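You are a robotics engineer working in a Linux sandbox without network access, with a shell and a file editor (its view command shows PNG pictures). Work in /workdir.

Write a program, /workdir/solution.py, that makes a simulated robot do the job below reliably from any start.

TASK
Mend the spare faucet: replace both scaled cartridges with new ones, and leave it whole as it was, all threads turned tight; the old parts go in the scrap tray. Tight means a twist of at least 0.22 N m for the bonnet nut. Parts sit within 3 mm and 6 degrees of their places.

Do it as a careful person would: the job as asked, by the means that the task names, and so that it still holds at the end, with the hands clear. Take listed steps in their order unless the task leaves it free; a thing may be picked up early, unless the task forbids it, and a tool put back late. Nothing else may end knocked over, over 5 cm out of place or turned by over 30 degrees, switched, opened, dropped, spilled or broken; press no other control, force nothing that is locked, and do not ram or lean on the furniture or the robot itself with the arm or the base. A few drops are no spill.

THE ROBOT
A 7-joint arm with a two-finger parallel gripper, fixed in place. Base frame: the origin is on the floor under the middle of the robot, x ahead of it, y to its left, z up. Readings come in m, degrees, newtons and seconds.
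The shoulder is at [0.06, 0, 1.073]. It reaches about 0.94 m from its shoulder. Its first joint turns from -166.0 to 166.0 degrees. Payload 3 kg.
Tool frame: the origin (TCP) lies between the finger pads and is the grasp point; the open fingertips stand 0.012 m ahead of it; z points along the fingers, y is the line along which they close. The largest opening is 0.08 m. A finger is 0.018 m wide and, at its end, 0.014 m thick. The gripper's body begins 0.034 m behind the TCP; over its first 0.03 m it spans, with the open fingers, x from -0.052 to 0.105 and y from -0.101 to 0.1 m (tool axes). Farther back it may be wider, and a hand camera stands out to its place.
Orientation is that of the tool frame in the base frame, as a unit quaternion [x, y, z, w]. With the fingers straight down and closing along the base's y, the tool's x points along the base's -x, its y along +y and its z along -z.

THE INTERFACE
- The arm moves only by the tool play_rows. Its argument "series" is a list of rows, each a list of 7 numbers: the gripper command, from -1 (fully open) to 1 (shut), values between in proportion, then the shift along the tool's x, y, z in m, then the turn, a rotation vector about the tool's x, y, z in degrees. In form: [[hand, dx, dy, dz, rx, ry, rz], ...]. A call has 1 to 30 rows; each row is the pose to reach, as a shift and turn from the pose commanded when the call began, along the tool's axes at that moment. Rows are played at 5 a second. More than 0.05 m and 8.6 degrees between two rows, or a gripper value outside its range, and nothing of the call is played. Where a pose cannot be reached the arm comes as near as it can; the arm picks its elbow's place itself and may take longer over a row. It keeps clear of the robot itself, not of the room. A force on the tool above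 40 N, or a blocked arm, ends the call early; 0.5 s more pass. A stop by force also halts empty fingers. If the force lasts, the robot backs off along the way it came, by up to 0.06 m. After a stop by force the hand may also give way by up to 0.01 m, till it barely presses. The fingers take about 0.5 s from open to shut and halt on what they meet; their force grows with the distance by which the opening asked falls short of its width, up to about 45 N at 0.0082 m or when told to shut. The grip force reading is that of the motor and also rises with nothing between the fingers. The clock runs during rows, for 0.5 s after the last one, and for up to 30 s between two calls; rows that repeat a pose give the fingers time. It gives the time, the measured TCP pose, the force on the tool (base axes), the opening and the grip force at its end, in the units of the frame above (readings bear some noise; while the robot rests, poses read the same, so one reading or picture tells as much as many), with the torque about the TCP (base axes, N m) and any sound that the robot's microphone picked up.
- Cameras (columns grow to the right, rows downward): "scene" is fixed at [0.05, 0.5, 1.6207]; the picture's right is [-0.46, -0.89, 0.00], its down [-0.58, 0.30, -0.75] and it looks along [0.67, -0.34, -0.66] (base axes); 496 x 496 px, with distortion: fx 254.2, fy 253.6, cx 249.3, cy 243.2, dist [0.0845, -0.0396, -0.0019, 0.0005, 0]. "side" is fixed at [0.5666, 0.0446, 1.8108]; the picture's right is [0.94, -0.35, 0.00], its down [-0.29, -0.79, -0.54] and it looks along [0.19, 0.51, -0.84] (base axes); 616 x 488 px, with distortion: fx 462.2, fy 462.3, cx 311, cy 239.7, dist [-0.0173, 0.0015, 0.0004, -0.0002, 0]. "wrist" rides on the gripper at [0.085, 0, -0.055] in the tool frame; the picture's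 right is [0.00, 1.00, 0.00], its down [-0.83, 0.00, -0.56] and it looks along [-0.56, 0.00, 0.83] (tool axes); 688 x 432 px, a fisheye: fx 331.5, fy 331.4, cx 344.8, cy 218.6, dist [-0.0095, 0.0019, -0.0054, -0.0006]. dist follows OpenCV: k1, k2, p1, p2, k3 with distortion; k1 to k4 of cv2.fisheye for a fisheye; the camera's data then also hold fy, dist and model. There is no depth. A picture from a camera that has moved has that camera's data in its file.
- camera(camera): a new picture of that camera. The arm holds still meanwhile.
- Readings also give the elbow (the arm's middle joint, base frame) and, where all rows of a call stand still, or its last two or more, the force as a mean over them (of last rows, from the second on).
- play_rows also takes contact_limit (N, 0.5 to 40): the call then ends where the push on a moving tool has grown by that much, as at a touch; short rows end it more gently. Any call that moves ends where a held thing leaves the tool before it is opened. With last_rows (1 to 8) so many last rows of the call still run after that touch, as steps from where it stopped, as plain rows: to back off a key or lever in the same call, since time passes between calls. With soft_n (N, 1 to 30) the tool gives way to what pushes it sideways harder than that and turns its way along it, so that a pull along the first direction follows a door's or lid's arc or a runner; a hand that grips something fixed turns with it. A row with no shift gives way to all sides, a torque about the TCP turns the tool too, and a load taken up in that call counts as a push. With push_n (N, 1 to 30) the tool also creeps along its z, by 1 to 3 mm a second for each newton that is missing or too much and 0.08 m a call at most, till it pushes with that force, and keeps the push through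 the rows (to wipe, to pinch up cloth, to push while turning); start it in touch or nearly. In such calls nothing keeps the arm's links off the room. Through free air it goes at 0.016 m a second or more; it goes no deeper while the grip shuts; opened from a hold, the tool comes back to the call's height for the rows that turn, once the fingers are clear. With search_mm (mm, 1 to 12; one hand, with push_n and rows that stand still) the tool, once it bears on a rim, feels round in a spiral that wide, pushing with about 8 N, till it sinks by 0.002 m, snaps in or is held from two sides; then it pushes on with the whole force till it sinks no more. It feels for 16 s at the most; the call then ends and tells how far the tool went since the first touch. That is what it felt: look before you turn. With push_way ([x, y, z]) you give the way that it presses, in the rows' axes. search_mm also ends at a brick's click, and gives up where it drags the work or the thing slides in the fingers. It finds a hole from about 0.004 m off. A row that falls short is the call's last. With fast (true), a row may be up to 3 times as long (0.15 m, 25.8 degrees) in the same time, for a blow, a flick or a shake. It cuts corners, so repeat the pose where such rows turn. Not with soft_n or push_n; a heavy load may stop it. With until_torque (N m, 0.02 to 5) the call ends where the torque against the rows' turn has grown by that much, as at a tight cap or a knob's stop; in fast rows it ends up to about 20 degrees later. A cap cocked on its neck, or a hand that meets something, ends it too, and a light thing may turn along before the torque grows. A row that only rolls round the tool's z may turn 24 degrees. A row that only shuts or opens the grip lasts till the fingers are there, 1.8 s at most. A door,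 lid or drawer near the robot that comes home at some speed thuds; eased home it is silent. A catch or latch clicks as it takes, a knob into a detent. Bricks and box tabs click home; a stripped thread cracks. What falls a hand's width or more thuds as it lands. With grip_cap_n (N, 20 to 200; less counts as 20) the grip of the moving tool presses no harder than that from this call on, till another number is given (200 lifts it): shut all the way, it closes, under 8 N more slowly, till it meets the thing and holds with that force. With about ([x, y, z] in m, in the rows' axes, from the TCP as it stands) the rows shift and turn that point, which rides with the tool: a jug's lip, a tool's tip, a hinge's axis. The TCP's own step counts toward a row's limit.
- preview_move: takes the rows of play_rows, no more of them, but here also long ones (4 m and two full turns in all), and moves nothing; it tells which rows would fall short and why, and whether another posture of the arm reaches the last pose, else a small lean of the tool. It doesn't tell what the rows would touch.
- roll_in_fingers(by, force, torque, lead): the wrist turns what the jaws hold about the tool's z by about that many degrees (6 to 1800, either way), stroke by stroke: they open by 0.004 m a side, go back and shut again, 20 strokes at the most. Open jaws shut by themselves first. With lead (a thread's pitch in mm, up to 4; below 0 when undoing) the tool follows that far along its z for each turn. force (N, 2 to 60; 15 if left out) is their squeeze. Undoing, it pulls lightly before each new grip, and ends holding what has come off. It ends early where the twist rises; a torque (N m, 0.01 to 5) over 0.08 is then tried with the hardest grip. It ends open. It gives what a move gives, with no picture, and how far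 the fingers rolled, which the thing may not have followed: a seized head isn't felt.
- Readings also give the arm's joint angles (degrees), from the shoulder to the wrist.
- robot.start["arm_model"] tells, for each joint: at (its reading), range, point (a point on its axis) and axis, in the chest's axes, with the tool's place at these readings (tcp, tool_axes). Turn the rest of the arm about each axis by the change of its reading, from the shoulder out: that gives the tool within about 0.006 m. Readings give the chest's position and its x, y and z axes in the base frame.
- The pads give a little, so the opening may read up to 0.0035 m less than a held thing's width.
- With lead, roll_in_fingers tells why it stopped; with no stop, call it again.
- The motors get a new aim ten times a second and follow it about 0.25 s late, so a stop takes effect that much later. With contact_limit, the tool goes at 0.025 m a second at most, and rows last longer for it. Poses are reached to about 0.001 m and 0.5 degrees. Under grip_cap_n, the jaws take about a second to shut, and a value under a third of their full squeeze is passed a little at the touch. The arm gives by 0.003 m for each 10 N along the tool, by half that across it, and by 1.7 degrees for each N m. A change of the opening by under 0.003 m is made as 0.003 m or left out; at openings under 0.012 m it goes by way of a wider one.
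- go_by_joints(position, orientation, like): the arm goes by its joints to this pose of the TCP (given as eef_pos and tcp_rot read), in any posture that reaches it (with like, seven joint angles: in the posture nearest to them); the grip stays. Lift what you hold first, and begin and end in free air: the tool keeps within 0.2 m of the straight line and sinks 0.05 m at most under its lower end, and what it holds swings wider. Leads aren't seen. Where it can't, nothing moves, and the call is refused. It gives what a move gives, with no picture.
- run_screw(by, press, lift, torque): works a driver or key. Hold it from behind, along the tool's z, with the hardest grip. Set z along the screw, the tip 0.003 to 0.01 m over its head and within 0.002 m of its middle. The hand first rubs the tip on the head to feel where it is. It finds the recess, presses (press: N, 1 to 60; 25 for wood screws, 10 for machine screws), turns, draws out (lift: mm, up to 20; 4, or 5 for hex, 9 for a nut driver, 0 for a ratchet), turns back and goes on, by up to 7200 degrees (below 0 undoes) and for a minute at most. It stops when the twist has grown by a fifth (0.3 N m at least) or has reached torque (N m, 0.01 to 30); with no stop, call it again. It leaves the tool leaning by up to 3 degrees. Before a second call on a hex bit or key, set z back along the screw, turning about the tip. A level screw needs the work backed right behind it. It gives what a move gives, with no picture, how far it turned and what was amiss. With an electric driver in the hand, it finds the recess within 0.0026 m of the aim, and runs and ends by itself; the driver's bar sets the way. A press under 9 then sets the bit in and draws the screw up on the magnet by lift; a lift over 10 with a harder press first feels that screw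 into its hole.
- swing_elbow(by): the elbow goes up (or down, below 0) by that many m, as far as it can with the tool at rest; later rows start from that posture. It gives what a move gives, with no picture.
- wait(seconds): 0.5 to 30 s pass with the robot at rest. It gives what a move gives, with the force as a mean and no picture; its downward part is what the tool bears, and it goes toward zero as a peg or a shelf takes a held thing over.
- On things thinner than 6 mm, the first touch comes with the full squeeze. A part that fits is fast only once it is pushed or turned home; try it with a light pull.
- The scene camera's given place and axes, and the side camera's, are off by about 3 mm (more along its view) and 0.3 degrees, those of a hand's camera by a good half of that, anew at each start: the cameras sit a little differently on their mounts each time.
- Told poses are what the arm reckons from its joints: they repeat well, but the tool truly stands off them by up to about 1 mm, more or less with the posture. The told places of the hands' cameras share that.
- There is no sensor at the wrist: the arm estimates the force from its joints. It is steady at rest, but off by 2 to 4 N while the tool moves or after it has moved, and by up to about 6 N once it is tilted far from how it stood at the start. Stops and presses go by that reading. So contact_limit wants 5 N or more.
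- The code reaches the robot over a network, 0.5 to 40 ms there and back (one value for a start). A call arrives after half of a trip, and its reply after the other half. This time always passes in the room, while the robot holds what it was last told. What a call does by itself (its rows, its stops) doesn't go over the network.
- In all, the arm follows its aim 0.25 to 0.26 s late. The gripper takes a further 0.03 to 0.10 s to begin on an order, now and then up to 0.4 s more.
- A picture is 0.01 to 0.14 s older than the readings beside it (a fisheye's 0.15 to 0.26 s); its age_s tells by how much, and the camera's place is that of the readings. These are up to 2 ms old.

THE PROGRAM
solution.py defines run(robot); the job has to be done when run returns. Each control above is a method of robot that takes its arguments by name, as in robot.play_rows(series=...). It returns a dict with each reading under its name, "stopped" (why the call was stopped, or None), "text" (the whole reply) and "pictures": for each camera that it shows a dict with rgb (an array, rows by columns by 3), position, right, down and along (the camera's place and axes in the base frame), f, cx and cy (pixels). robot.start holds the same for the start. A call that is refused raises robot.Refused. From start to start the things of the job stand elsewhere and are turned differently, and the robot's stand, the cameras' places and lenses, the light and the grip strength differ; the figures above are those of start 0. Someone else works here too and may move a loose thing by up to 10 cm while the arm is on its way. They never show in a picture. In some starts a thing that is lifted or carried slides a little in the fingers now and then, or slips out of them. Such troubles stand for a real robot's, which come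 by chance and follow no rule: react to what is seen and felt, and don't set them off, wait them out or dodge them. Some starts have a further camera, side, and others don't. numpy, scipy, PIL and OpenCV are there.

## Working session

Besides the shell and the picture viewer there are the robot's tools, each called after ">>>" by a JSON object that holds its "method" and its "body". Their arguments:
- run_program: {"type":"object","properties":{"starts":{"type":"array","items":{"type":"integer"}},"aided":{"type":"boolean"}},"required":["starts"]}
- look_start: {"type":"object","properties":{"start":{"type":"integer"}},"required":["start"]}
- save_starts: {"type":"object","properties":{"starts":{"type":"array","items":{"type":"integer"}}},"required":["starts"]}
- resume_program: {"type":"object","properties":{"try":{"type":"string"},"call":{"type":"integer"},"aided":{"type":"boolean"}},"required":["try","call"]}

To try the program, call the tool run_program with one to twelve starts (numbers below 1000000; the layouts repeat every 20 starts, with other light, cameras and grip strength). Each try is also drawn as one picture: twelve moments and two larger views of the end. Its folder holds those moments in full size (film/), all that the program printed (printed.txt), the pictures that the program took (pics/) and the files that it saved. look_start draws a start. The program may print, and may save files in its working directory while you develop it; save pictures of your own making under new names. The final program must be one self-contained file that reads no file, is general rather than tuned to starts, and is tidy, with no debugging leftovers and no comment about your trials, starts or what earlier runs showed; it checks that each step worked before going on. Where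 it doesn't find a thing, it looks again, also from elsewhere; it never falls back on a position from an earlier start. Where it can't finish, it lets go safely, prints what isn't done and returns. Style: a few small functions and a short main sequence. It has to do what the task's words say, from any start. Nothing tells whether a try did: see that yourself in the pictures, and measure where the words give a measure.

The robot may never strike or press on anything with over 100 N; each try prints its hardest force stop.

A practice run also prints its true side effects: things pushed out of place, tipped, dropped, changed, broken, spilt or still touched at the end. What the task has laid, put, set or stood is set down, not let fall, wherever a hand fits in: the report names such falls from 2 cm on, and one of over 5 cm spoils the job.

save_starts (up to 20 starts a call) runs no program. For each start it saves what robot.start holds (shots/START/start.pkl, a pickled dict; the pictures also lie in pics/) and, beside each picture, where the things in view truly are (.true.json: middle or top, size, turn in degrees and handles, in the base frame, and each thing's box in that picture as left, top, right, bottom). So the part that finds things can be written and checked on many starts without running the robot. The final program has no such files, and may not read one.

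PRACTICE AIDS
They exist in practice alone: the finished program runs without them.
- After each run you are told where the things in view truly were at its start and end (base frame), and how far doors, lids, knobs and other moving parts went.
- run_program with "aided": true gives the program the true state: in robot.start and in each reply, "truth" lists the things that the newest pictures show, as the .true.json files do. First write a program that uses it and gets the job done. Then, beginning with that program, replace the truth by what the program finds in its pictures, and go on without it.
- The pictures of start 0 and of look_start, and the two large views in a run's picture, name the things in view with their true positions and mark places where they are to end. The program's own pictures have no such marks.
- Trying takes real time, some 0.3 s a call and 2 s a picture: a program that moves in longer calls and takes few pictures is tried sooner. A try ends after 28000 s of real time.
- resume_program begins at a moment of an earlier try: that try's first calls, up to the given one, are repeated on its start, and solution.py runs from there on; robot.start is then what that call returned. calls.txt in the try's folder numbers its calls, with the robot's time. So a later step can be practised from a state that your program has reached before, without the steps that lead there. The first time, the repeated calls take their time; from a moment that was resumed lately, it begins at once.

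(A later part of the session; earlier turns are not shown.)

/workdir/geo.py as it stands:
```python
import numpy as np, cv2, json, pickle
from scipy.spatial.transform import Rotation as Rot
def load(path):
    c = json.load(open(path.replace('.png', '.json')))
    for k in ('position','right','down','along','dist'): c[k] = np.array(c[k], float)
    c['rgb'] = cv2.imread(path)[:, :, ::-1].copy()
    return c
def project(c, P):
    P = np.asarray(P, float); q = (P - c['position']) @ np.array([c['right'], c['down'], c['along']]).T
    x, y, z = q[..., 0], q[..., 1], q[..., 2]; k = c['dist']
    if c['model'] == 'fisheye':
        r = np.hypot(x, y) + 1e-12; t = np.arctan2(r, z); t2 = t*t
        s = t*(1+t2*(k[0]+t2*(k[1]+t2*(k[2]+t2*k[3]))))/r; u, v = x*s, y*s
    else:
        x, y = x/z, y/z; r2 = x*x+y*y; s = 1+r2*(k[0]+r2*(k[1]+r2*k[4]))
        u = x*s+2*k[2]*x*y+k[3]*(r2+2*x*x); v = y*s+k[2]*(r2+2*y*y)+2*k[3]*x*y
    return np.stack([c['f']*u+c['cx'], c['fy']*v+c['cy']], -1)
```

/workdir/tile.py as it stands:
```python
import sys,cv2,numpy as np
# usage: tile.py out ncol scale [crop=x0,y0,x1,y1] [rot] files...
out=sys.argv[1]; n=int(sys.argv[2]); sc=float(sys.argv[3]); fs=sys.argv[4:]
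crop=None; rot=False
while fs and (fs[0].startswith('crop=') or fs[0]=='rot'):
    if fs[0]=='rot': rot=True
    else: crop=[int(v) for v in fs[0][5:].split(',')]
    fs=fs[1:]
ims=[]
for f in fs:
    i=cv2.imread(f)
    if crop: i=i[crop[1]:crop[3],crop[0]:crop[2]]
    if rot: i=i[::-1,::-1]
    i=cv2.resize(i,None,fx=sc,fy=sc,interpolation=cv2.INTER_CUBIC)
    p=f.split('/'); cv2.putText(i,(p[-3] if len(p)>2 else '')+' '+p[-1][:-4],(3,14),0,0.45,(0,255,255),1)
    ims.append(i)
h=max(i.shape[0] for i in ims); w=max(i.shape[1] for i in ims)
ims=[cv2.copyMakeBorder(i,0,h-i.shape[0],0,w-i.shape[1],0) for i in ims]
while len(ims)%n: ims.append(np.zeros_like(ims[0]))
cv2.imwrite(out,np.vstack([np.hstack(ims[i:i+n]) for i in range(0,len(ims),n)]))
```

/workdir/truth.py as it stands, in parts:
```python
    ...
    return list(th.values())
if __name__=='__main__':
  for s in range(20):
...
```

View /workdir/v/a.png

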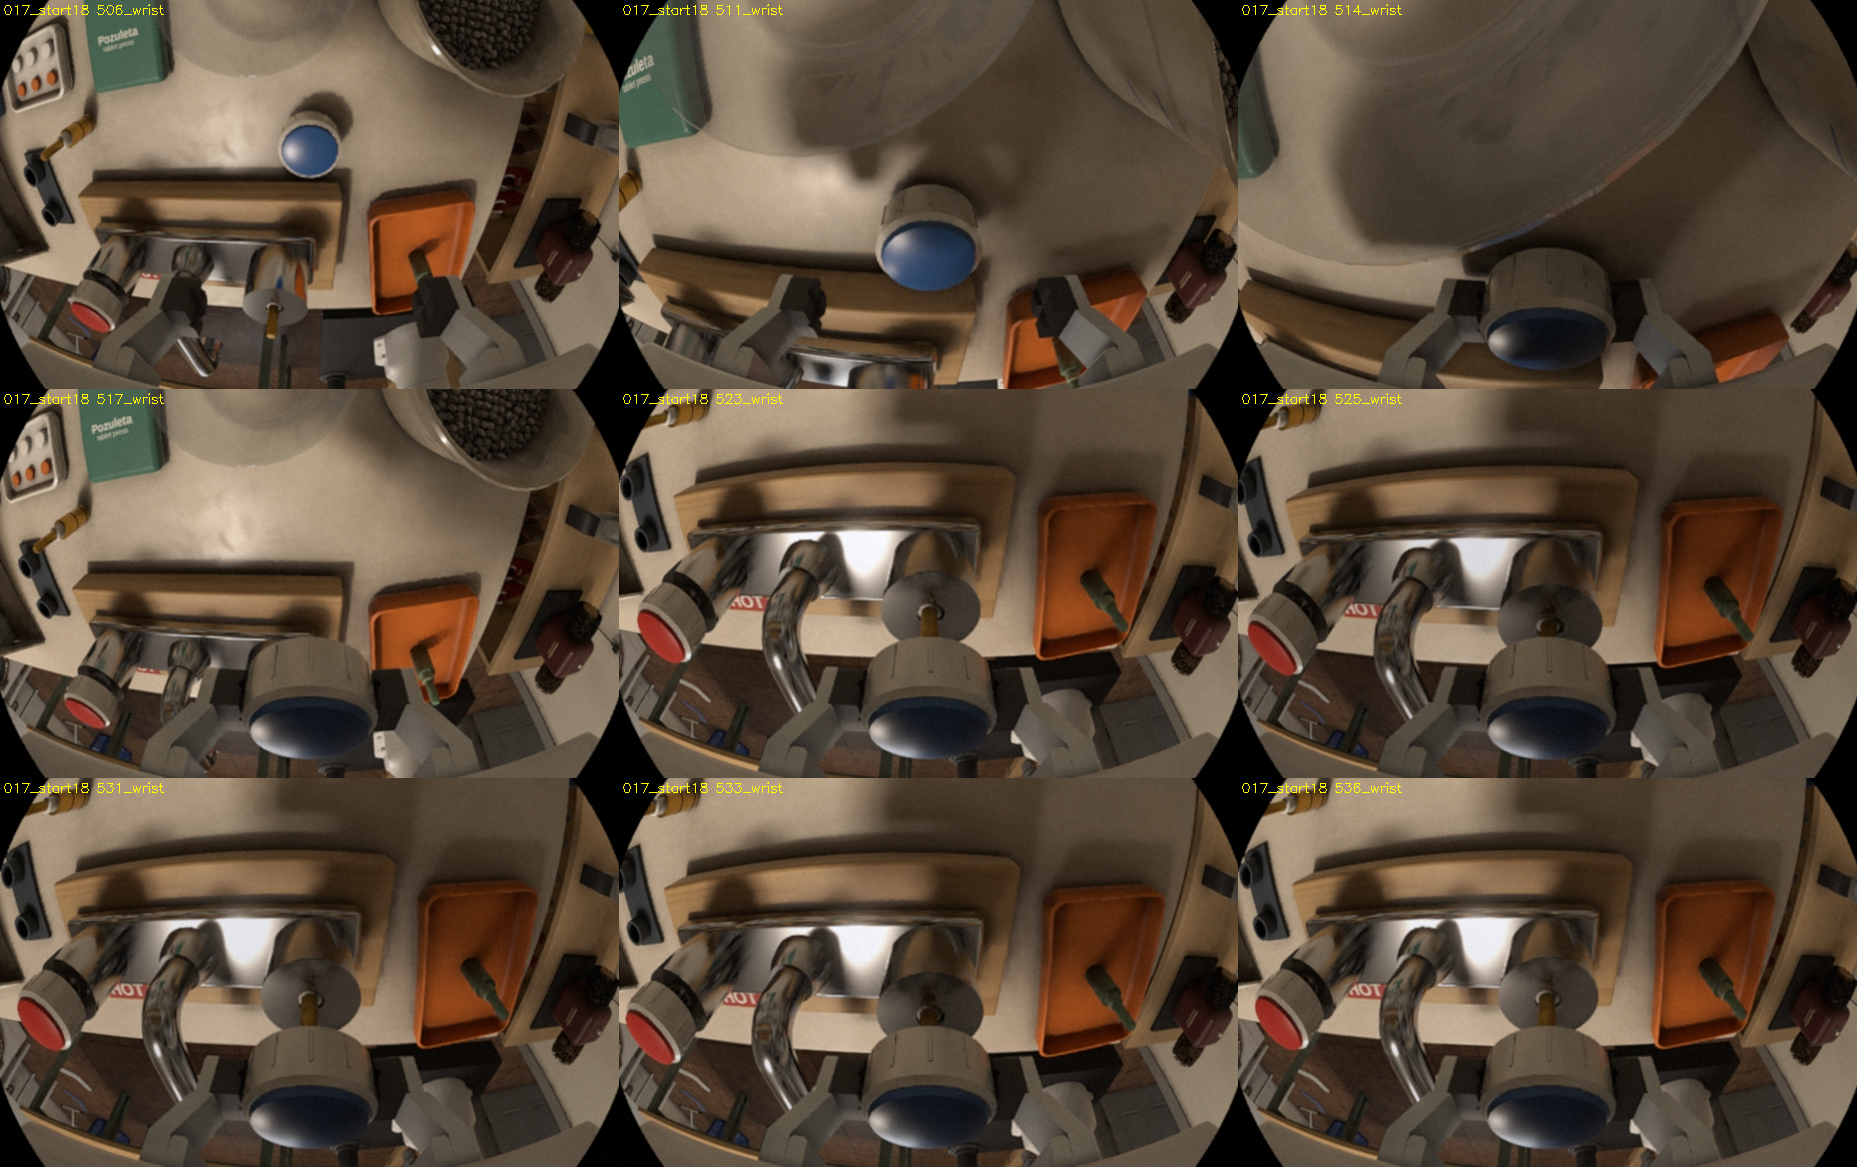

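```bash
cd /workdir; grep -l roll_in e*.py; grep -h roll_in e*.py; python3 - <<'E'
import glob,json
for f in sorted(glob.glob('runs/0*_start18/pics/*wrist.json')):
    c=json.load(open(f)); 
    import numpy as np
    a=np.array(c['along']); r=np.array(c['right']); d=np.array(c['down'])
    x=-(0.56*a+0.83*d); z=0.83*a-0.56*d
    p=np.array(c['position'])-0.0846*x+0.054*z
    print(f[5:8],f.split('/')[-1][:3],np.round(p,3).tolist(),round(np.degrees(np.arctan2(-r[0],r[1]))),end=' | ')
E
```

```text
003 000 [0.258, 0.381, 1.206] 0 | 003 002 [0.28, 0.499, 1.201] 20 | 003 004 [0.319, 0.671, 1.16] 12 | 003 006 [0.32, 0.672, 1.158] 12 | 003 009 [0.3, 0.721, 1.101] 0 | 003 013 [0.506, 0.417, 1.1] 0 | 003 015 [0.507, 0.417, 1.02] 0 | 003 020 [0.439, 0.527, 0.98] 0 | 003 022 [0.441, 0.528, 0.941] 0 | 004 000 [0.258, 0.381, 1.206] 0 | 004 003 [0.356, 0.753, 1.134] 0 | 004 005 [0.359, 0.752, 1.134] 0 | 004 012 [0.504, 0.267, 0.973] 0 | 004 029 [0.503, 0.268, 1.051] 0 | 004 032 [0.431, 0.215, 1.05] 0 | 005 040 [0.599, 0.24, 0.899] 0 | 005 042 [0.599, 0.241, 1.018] 0 | 005 045 [0.501, 0.269, 1.016] 0 | 005 047 [0.501, 0.269, 1.016] 90 | 005 050 [0.503, 0.269, 0.94] 90 | 005 060 [0.501, 0.268, 1.021] 90 | 005 066 [0.595, 0.327, 0.936] 90 | 005 068 [0.598, 0.331, 1.021] 90 | 005 070 [0.501, 0.268, 1.019] 90 | 005 073 [0.502, 0.268, 0.969] 90 | 006 060 [0.503, 0.268, 0.951] 90 | 006 063 [0.503, 0.268, 0.961] 90 | 006 065 [0.503, 0.268, 0.971] 90 | 006 067 [0.503, 0.268, 0.981] 90 | 006 069 [0.502, 0.268, 0.991] 90 | 006 071 [0.502, 0.269, 1.001] 90 | 006 073 [0.503, 0.268, 1.011] 90 | 006 075 [0.503, 0.269, 1.021] 90 | 006 078 [0.503, 0.269, 1.021] 90 | 006 080 [0.503, 0.269, 1.021] 90 | 006 083 [0.503, 0.269, 1.021] 90 | 006 085 [0.6, 0.17, 1.031] 90 | 006 087 [0.502, 0.269, 1.031] 90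 | 007 062 [0.503, 0.268, 1.022] 90 | 007 065 [0.503, 0.268, 1.022] 90 | 007 067 [0.503, 0.268, 1.022] 90 | 007 069 [0.503, 0.268, 1.022] 90 | 007 071 [0.503, 0.268, 1.022] 90 | 008 068 [0.6, 0.12, 0.901] 90 | 008 070 [0.6, 0.12, 1.021] 90 | 008 076 [0.503, 0.267, 0.943] 90 | 008 080 [0.503, 0.267, 0.943] 94 | 008 082 [0.503, 0.267, 0.943] 98 | 008 084 [0.503, 0.267, 0.943] 102 | 008 086 [0.502, 0.267, 0.943] 106 | 008 088 [0.502, 0.267, 0.943] 114 | 009 096 [0.502, 0.267, 0.947] 150 | 009 104 [0.502, 0.267, 0.947] 150 | 009 112 [0.502, 0.267, 0.947] 150 | 009 121 [0.502, 0.267, 0.947] 150 | 009 129 [0.501, 0.267, 0.947] 151 | 009 137 [0.502, 0.267, 0.947] 150 | 009 145 [0.502, 0.267, 0.947] 150 | 009 153 [0.502, 0.267, 0.947] 151 | 009 161 [0.502, 0.267, 0.947] 150 | 009 168 [0.502, 0.267, 0.947] 151 | 009 176 [0.502, 0.267, 0.946] 151 | 009 184 [0.501, 0.267, 0.947] 151 | 009 192 [0.502, 0.267, 0.947] 150 | 009 199 [0.502, 0.267, 0.947] 151 | 010 210 [0.502, 0.267, 0.947] 150 | 010 217 [0.502, 0.267, 0.947] 151 | 010 225 [0.502, 0.267, 0.946] 151 | 010 233 [0.502, 0.267, 0.951] 150 | 010 235 [0.502, 0.267, 0.954] 150 | 010 237 [0.502, 0.268, 0.959] 150 | 010 239 [0.502, 0.267, 0.962] 150 | 010 241 [0.502, 0.267, 0.966] 150 | 010 243 [0.502, 0.267, 1.017] 150 | 010 245 [0.41, 0.255, 1.01] 90 | 010 250 [0.416, 0.259, 0.928] 90 | 010 252 [0.417, 0.26, 1.058] 90 | 010 254 [0.502, 0.267, 0.999] 90 | 010 256 [0.501, 0.267, 0.959] 90 | 011 252 [0.408, 0.222, 0.883] 0 | 011 255 [0.408, 0.222, 1.013] 0 | 011 262 [0.503, 0.267, 0.962] 90 | 011 264 [0.503, 0.267, 0.962] 90 | 011 271 [0.503, 0.267, 0.975] 90 | 011 273 [0.503, 0.267, 1.013] 90 | 011 275 [0.47, 0.13, 1.0] 90 | 011 280 [0.47, 0.131, 1.03] 90 | 011 282 [0.502, 0.266, 1.04] 90 | 011 285 [0.502, 0.267, 0.969] 90 | 011 292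 [0.44, 0.527, 1.0] 90 | 012 293 [0.44, 0.527, 0.999] 90 | 012 299 [0.44, 0.528, 0.945] 90 | 012 301 [0.44, 0.527, 0.917] 90 | 012 303 [0.44, 0.527, 0.917] 90 | 012 305 [0.44, 0.527, 0.946] 90 | 012 310 [0.503, 0.267, 0.992] 90 | 012 324 [0.504, 0.267, 0.966] 90 | 012 327 [0.502, 0.267, 0.986] 90 | 013 328 [0.502, 0.267, 0.986] 90 | 013 337 [0.504, 0.267, 0.962] 90 | 013 341 [0.503, 0.267, 1.01] 90 | 013 347 [0.407, 0.223, 0.931] 0 | 013 350 [0.407, 0.222, 0.883] 0 | 013 358 [0.503, 0.267, 1.005] 150 | 013 360 [0.502, 0.266, 0.946] 150 | 013 362 [0.503, 0.267, 0.946] 90 | 013 367 [0.503, 0.266, 0.943] 90 | 013 372 [0.503, 0.267, 0.941] 90 | 014 449 [0.503, 0.266, 0.946] 148 | 014 453 [0.503, 0.266, 0.946] 146 | 014 457 [0.502, 0.267, 0.946] 143 | 014 461 [0.502, 0.267, 0.946] 140 | 014 465 [0.502, 0.267, 0.946] 137 | 015 478 [0.503, 0.267, 0.946] 110 | 015 480 [0.503, 0.267, 0.946] 110 | 015 487 [0.502, 0.267, 0.945] 115 | 015 492 [0.502, 0.267, 0.946] 121 | 015 497 [0.502, 0.267, 0.946] 128 | 016 474 [0.578, 0.138, 1.02] -1 | 016 479 [0.593, 0.121, 0.95] 0 | 016 482 [0.594, 0.119, 0.896] 0 | 016 484 [0.593, 0.12, 1.027] 0 | 016 490 [0.505, 0.267, 1.018] 0 | 016 493 [0.504, 0.266, 0.95] 0 | 016 495 [0.504, 0.266, 0.942] 0 | 016 498 [0.504, 0.266, 1.02] 0 | 016 501 [0.598, 0.241, 0.95] 60 | 017 506 [0.598, 0.24, 1.02] -180 | 017 511 [0.598, 0.24, 0.919] -180 | 017 514 [0.598, 0.24, 0.881] -180 | 017 517 [0.597, 0.24, 1.012] 180 | 017 523 [0.506, 0.267, 1.005] 180 | 017 525 [0.507, 0.267, 0.995] -180 | 017 531 [0.506, 0.266, 1.005] -180 | 017 533 [0.506, 0.266, 0.994] -180 | 017 536 [0.505, 0.266, 1.005] -180 | 017 538 [0.504, 0.267, 0.992] -180 | 017 541 [0.503, 0.266, 1.005] -180 | 017 543 [0.504, 0.267, 0.973] 180 | 018 548 [0.503, 0.267, 0.973] -180 | 018 550 [0.503, 0.267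, 0.973] -180 | 018 552 [0.503, 0.267, 0.973] 180 | 018 554 [0.503, 0.267, 0.973] 180 | 018 556 [0.503, 0.267, 0.973] 180 | 018 558 [0.503, 0.267, 0.973] 180 | 018 560 [0.503, 0.267, 0.973] -180 | 018 562 [0.503, 0.266, 0.974] 180 | 018 565 [0.503, 0.267, 0.976] 180 | 018 567 [0.503, 0.266, 0.979] -180 | 018 569 [0.503, 0.266, 0.981] -180 | 018 571 [0.503, 0.267, 0.982] 180 | 018 577 [0.505, 0.267, 1.006] -180 | 018 579 [0.504, 0.266, 0.973] 180 | 018 581 [0.499, 0.266, 0.973] -180 | 018 583 [0.499, 0.267, 0.973] -180 | 018 585 [0.499, 0.267, 1.022] -180 | 
```

```bash
cd /workdir; python3 tile.py v/a.png 6 0.45 $(ls runs/00[3-9]_start18/pics/*wrist.png | head -66)
```

```text
(no output)
```

View /workdir/v/a.png

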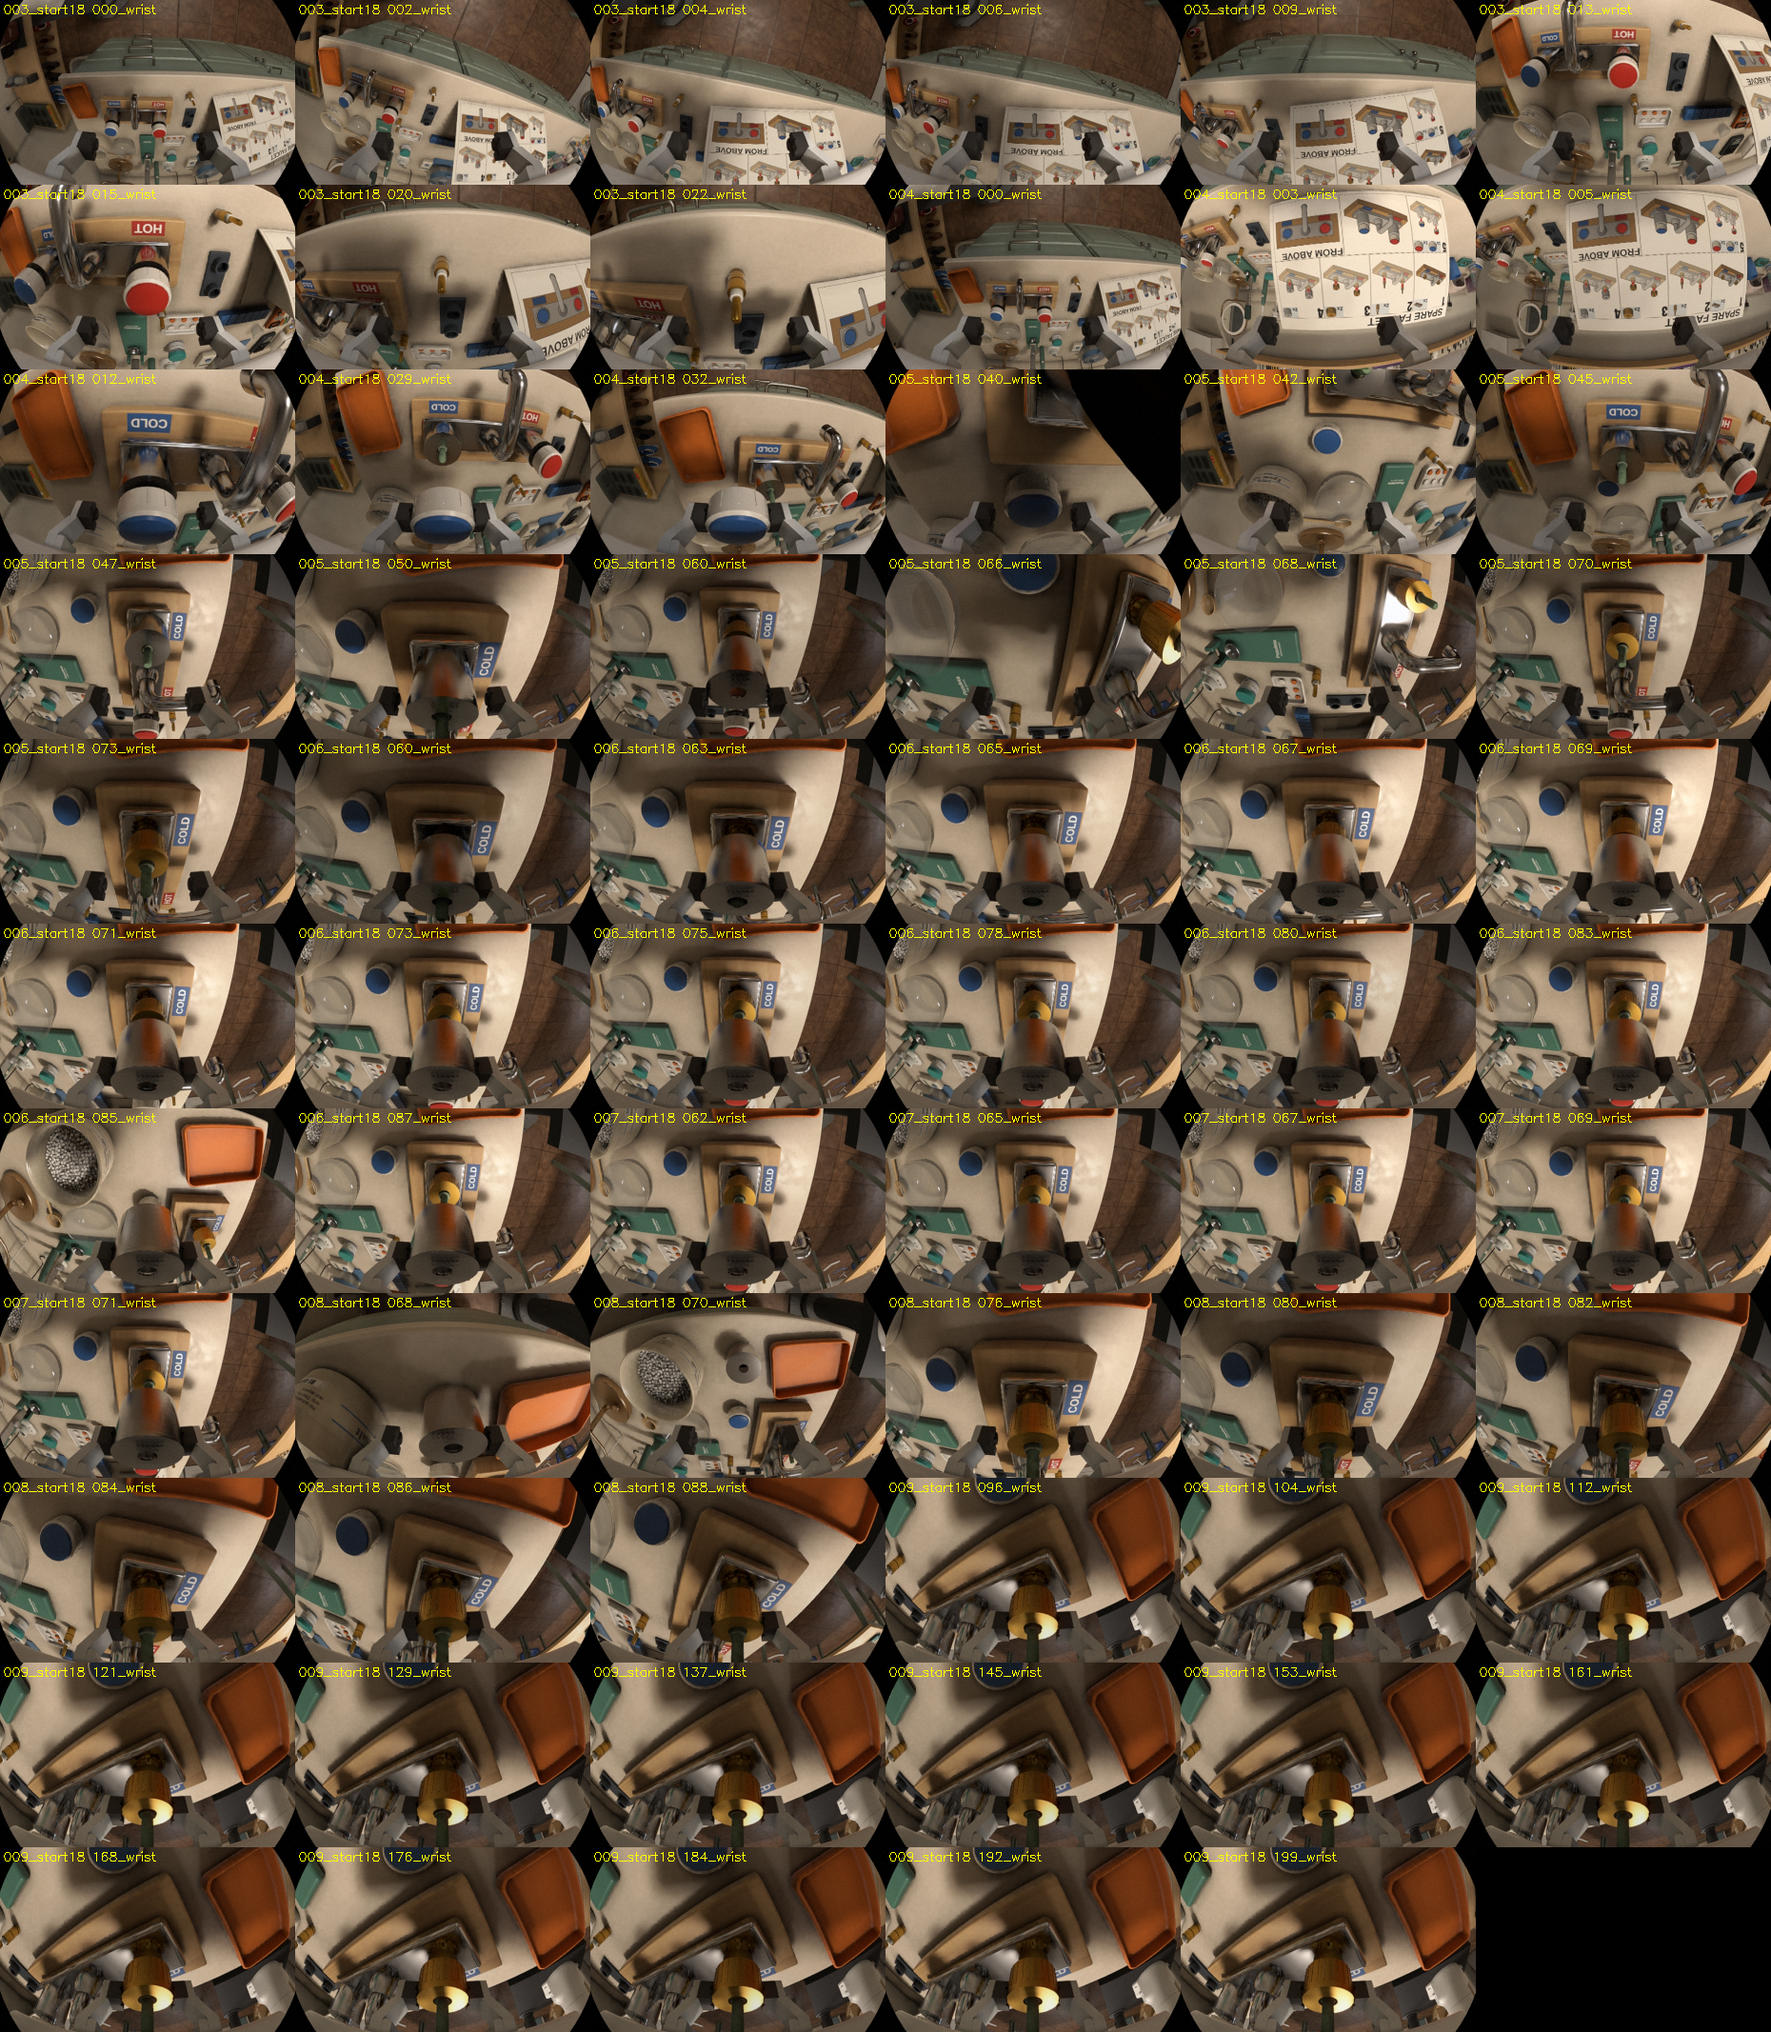

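```bash
cd /workdir; cat > zoom.py <<'E'
import sys,numpy as np,cv2
from geo import *
def crop(f,c,half=0.045,size=480,gain=None):
    """virtual pinhole view centred on point c, world up = picture up"""
    cam=load(f); c=np.array(c,float); a=c-cam['position']; d=np.linalg.norm(a); a/=d
    r=np.cross(a,[0,0,1.]); r/=np.linalg.norm(r); dn=np.cross(a,r)
    u=np.linspace(-half,half,size); P=c+u[None,:,None]*r+u[:,None,None]*dn
    uv=project(cam,P).astype(np.float32)
    im=cv2.remap(cam['rgb'][:,:,::-1],uv[...,0],uv[...,1],cv2.INTER_CUBIC)
    im=(255*(im/255.)**0.7).astype(np.uint8)
    cv2.putText(im,f[5:8]+' '+f.split('/')[-1][:3],(3,14),0,0.5,(0,255,255),1)
    return im
def sheet(ims,n,out='v/a.png'):
    ims=list(ims)
    while len(ims)%n: ims.append(np.zeros_like(ims[0]))
    cv2.imwrite(out,np.vstack([np.hstack(ims[i:i+n]) for i in range(0,len(ims),n)]))
def P(r,n): return f'runs/{r:03d}_start18/pics/{n:03d}_wrist.png'
if __name__=='__main__':
    V=(0.503,0.267)
    L=[(4,12,(*V,.96)),(3,15,(.506,.417,.96)),(17,511,(.598,.24,.88)),(16,479,(.593,.12,.885)),(16,498,(*V,.94)),(5,73,(*V,.94)),(13,347,(.407,.222,.875)),(10,256,(*V,.94)),(11,285,(*V,.92)),(12,299,(.44,.527,.895)),(11,273,(*V,.99)),(13,341,(*V,.94))]
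    sheet([crop(P(r,n),c,size=450) for r,n,c in L],4)
E
python3 zoom.py
```

```text
(no output)
```

View /workdir/v/a.png

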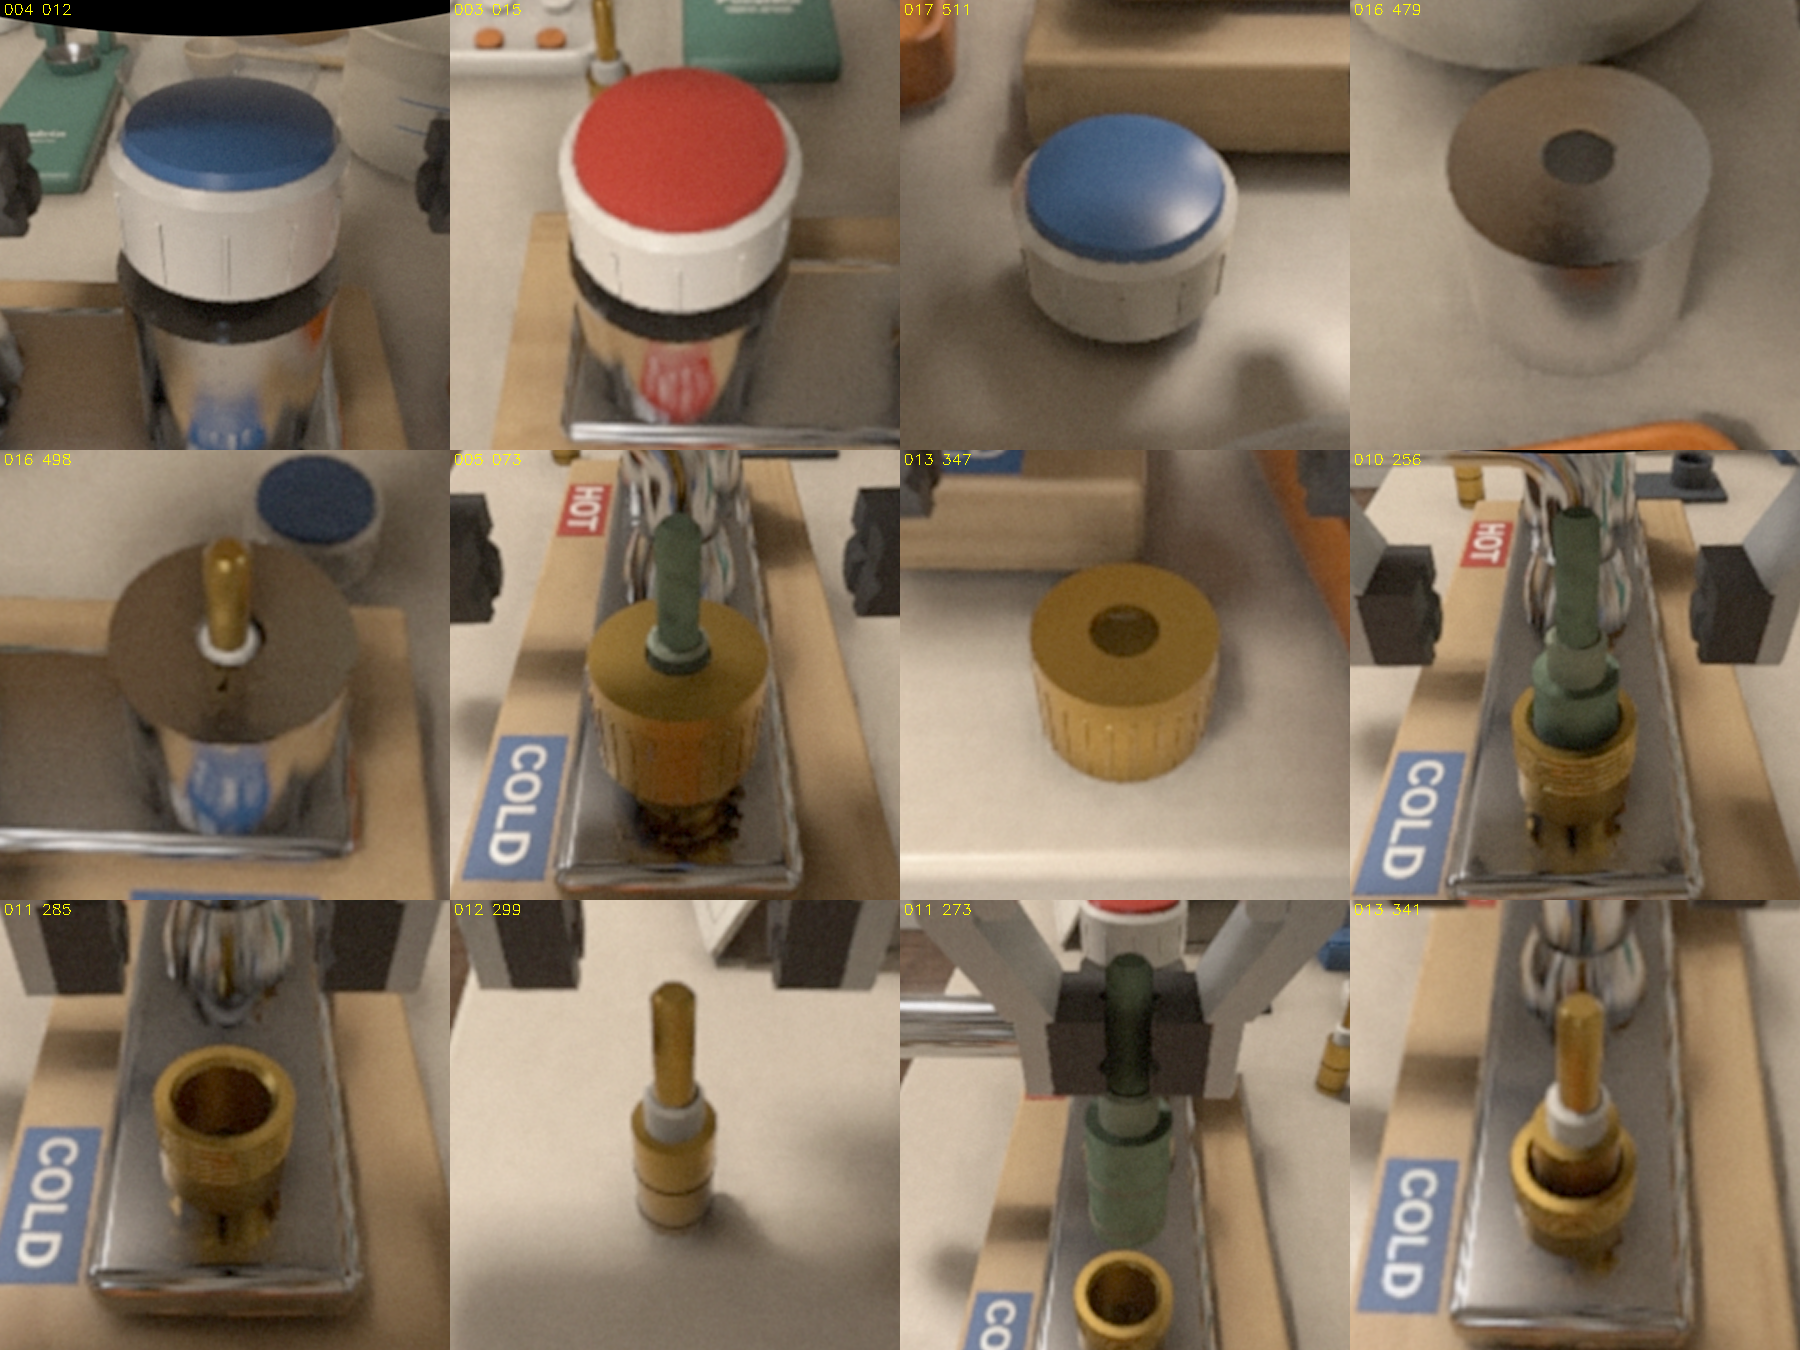

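```bash
cd /workdir; cat > prof.py <<'E'
import numpy as np,cv2
from geo import *
from zoom import P,sheet
from scipy.ndimage import map_coordinates
from scipy.optimize import minimize
def field(rgb,s=0.9):
    g=cv2.GaussianBlur(np.sqrt(rgb.astype(np.float32)/255+0.02),(0,0),s)
    gx=cv2.Sobel(g,cv2.CV_32F,1,0)/8; gy=cv2.Sobel(g,cv2.CV_32F,0,1)/8
    xx,yy,xy=(gx*gx).sum(2),(gy*gy).sum(2),(gx*gy).sum(2)
    t=xx+yy; n=2*cv2.GaussianBlur(t,(0,0),3)+0.012**2
    return np.dstack([(xx-yy)/n,2*xy/n])
def prep(r,n):
    c=load(P(r,n)); c['F']=field(c['rgb']); c['p0']=c['position'].copy(); c['A']=np.array([c['right'],c['down'],c['along']]); return c
def mount(c,m):
    c['position']=c['p0']+m[:3]@c['A']
def resp(c,Pt,T):
    uv=project(c,Pt); t=project(c,Pt+1e-4*T)-uv; t/=np.linalg.norm(t,axis=-1,keepdims=True)
    f=[map_coordinates(c['F'][...,k],[uv[...,1],uv[...,0]],order=1) for k in (0,1)]
    return f[0]*(t[...,1]**2-t[...,0]**2)-2*f[1]*t[...,0]*t[...,1]
def circ(c,xy,r,z,a0=0,a1=360,n=48):
    d=c['position'][:2]-xy; a=np.arctan2(d[1],d[0])+np.radians(np.linspace(a0,a1,n))
    r=np.asarray(r)[...,None]; z=np.asarray(z)[...,None]
    Pt=np.stack(np.broadcast_arrays(xy[0]+r*np.cos(a),xy[1]+r*np.sin(a),z+0*a),-1)
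    return resp(c,Pt,np.stack([-np.sin(a),np.cos(a),0*a],-1)).mean(-1)
if __name__=='__main__':
    # parked knob + its cap seen at several yaws, and the sleeve top
    cs=[prep(*a) for a in [(5,42),(5,47),(5,70),(5,73),(8,70),(16,474),(16,501),(17,506),(17,511),(6,63),(8,82),(10,254)]]
    def f(x):
        s=0
        for c in cs:
            mount(c,x[:3]*1e-3); s+=circ(c,np.array([.598,.24])+x[3:5]*1e-3,0.0185+x[5]*1e-3,0.8925)
        return -s/len(cs)
    best=min((minimize(f,np.random.randn(6)*0.7,method='Powell') for i in range(8)),key=lambda r:r.fun)
    print(best.x,best.fun,[round(float(circ(c,np.array([.598,.24])+best.x[3:5]*1e-3,0.0185+best.x[5]*1e-3,0.8925)),2) for c in cs if mount(c,best.x[:3]*1e-3) is None])
    A=cs[0]['A']; print('world offset at yaw 0',best.x[:3]@A)
    cv2.imwrite('v/a.png',np.vstack([np.hstack([np.clip(np.linalg.norm(c['F'],axis=2)*200,0,255) for c in cs[i:i+2]]) for i in (4,7)]))
E
python3 prof.py
```

```text
[ 0.81851201 -0.98123194 -4.23339832 -0.12800455 -0.36316191  1.07175939] -0.9604934881103578 [1.04, 1.21, 1.14, 0.92, 1.15, 1.21, 0.9, 0.69, 0.6, 0.85, 0.96, 0.85]
world offset at yaw 0 [-3.18388957  0.80698371  2.9608224 ][ WARN:0@13.355] global loadsave.cpp:1063 imwrite_ Unsupported depth image for selected encoder is fallbacked to CV_8U.
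```

View /workdir/v/a.png

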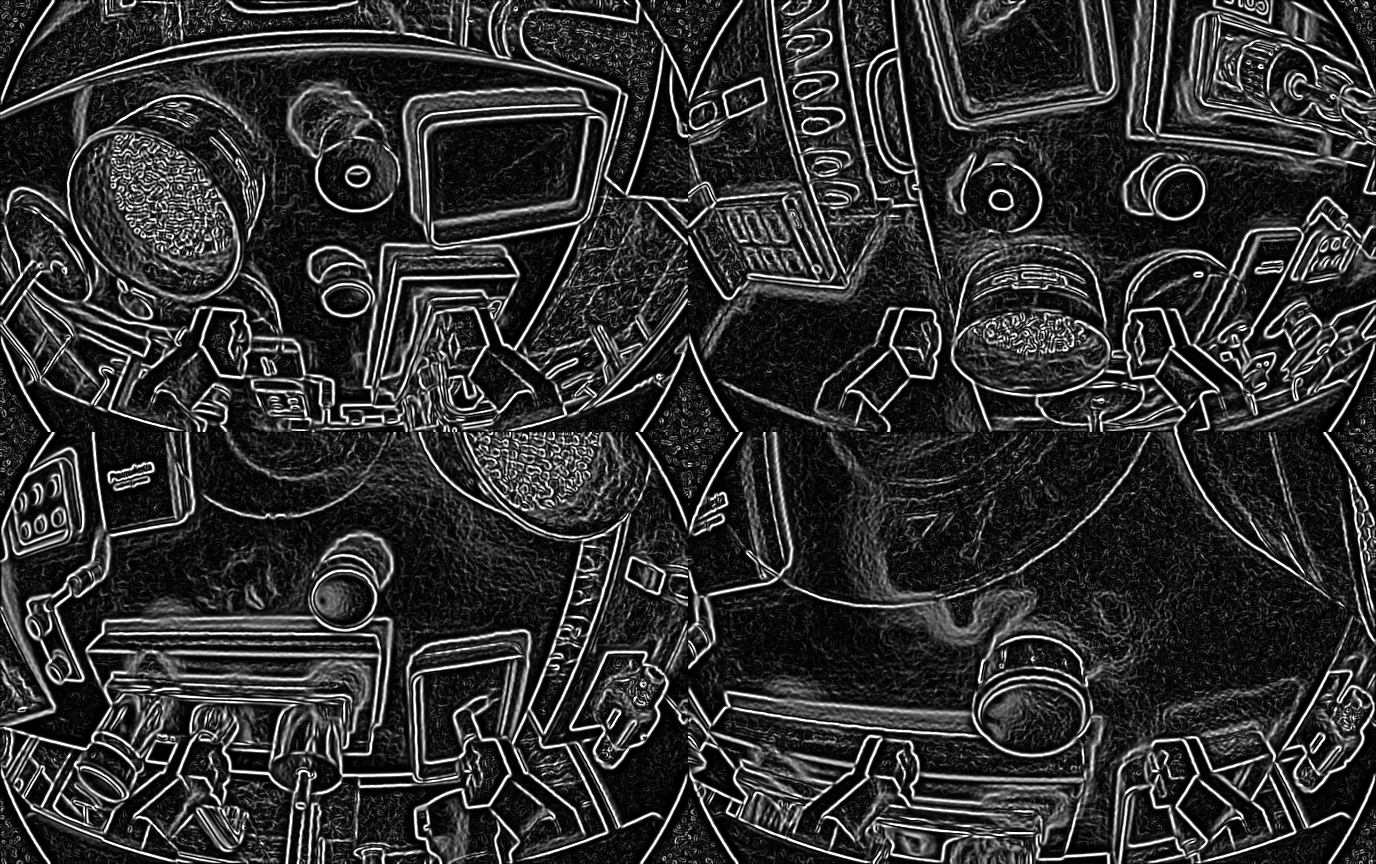

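```bash
cd /workdir; cat > prof2.py <<'E'
from prof import *
import matplotlib; matplotlib.use('Agg'); import matplotlib.pyplot as plt
M=np.array([0.82,-0.98,-4.23])*1e-3
V=np.array([.5028,.2668])
sets={'knob':((.5979,.2397),.86,.04,[(5,42),(5,47),(5,73),(8,70),(16,501),(17,506),(17,511),(17,514),(8,82)]),
'sleeve':((.5925,.12),.86,.05,[(16,474),(16,479),(16,482)]),
'nut':((.407,.222),.86,.035,[(13,347),(13,350),(11,252),(11,255)]),
'nut on':(V,.918,.06,[(5,70),(5,73),(8,76),(5,68),(6,87)]),
'cart':((.44,.527),.86,.075,[(3,20),(3,22),(12,293),(12,299),(12,301)]),
'boss':(V,.906,.03,[(11,273),(11,282),(11,285)])}
fig,ax=plt.subplots(2,6,figsize=(20,12))
for i,(k,(xy,z0,h,ps)) in enumerate(sets.items()):
    cs=[prep(*p) for p in ps]
    for c in cs: mount(c,M)
    r=np.arange(.002,.027,.0002); z=np.arange(-.004,h,.0002); R,Z=np.meshgrid(r,z)
    best=max(((np.mean([circ(c,np.array(xy)+[dx,dy],R[::3,::2],Z[::3,::2]+z0,n=24) for c in cs],0).max(),dx,dy) for dx in np.arange(-2,3)*4e-4 for dy in np.arange(-2,3)*4e-4))
    print(k,best); xy=np.array(xy)+best[1:]
    for j,(a0,a1) in enumerate([(-75,75),(105,255)]):
        m=np.mean([circ(c,xy,R,Z+z0,a0,a1) for c in cs],0)
        ax[j,i].imshow(m,origin='lower',extent=[2,27,-4,h*1e3],vmin=0,vmax=1.1); ax[j,i].set_title(k+[' front',' back'][j])
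        from scipy.ndimage import maximum_filter
        pk=np.argwhere((m==maximum_filter(m,9))&(m>.45))
        print('  ',['front','back'][j],[(round(r[b]*1e3,1),round(z[a]*1e3,1),round(m[a,b],2)) for a,b in pk])
plt.tight_layout(); plt.savefig('v/a.png',dpi=85)
E
python3 prof2.py | sed 's/np.float[0-9]*//g'
```

```text
Traceback (most recent call last):
  File "/workdir/prof2.py", line 2, in <module>
    import matplotlib; matplotlib.use('Agg'); import matplotlib.pyplot as plt
    ^^^^^^^^^^^^^^^^^
ModuleNotFoundError: No module named 'matplotlib'
```

```bash
cd /workdir; python3 - <<'E'
s=open('prof2.py').read()
s=s.replace("import matplotlib; matplotlib.use('Agg'); import matplotlib.pyplot as plt\n","").replace("fig,ax=plt.subplots(2,6,figsize=(20,12))","ims=[[],[]]")
s=s.replace("        ax[j,i].imshow(m,origin='lower',extent=[2,27,-4,h*1e3],vmin=0,vmax=1.1); ax[j,i].set_title(k+[' front',' back'][j])","        im=np.zeros((400,130),np.uint8); im[-len(m):,:m.shape[1]]=np.clip(m[::-1]*230,0,255); ims[j].append(im)")
s=s.replace("plt.tight_layout(); plt.savefig('v/a.png',dpi=85)","cv2.imwrite('v/a.png',cv2.resize(np.vstack([np.hstack(i) for i in ims]),None,fx=1.6,fy=1.6))")
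open('prof2.py','w').write(s)
E
python3 prof2.py | sed 's/np.float[0-9][0-9]//g; s/[()]//g'
```

```text
knob 0.8788732087760354, -0.0004, -0.0004
   front [21.8, 11.8, 0.57, 19.2, 32.8, 0.84]
   back [19.2, 34.0, 1.05]
sleeve 1.0812090142161825, -0.0004, -0.0004
   front [6.4, 45.8, 1.12, 24.2, 46.0, 0.85]
   back [6.8, 45.8, 1.29, 23.8, 46.2, 0.74]
nut 1.092484655743104, -0.0008, 0.0008
   front [17.6, 1.4, 1.05, 15.2, 21.6, 0.5, 17.8, 28.6, 0.87, 6.6, 29.0, 1.15, 2.0, 33.6, 0.47]
   back [6.6, 29.0, 1.18, 17.8, 29.2, 1.03]
nut on 0.6610391099244584, -0.0008, -0.0008
   front [17.2, 0.0, 0.6, 6.2, 28.2, 0.79, 18.0, 28.6, 0.81, 5.6, 31.4, 0.57]
   back [18.6, 28.0, 0.53, 3.8, 57.4, 0.52]
cart 0.46553595389291474, -0.0008, -0.0004
   front [7.4, 0.2, 0.6, 8.0, 1.6, 0.6, 9.4, 6.8, 0.58, 9.0, 20.6, 0.62, 5.8, 35.2, 0.65, 8.8, 35.4, 0.47, 3.0, 42.8, 0.63]
   back [3.4, 69.0, 0.93]
boss 0.8393088406328931, -0.0008, 0.0008
   front [10.2, 18.2, 0.81, 14.4, 20.2, 0.49, 11.2, 22.0, 0.82]
   back [15.0, 17.6, 0.7, 10.2, 19.2, 0.89, 11.0, 24.8, 0.71]
```

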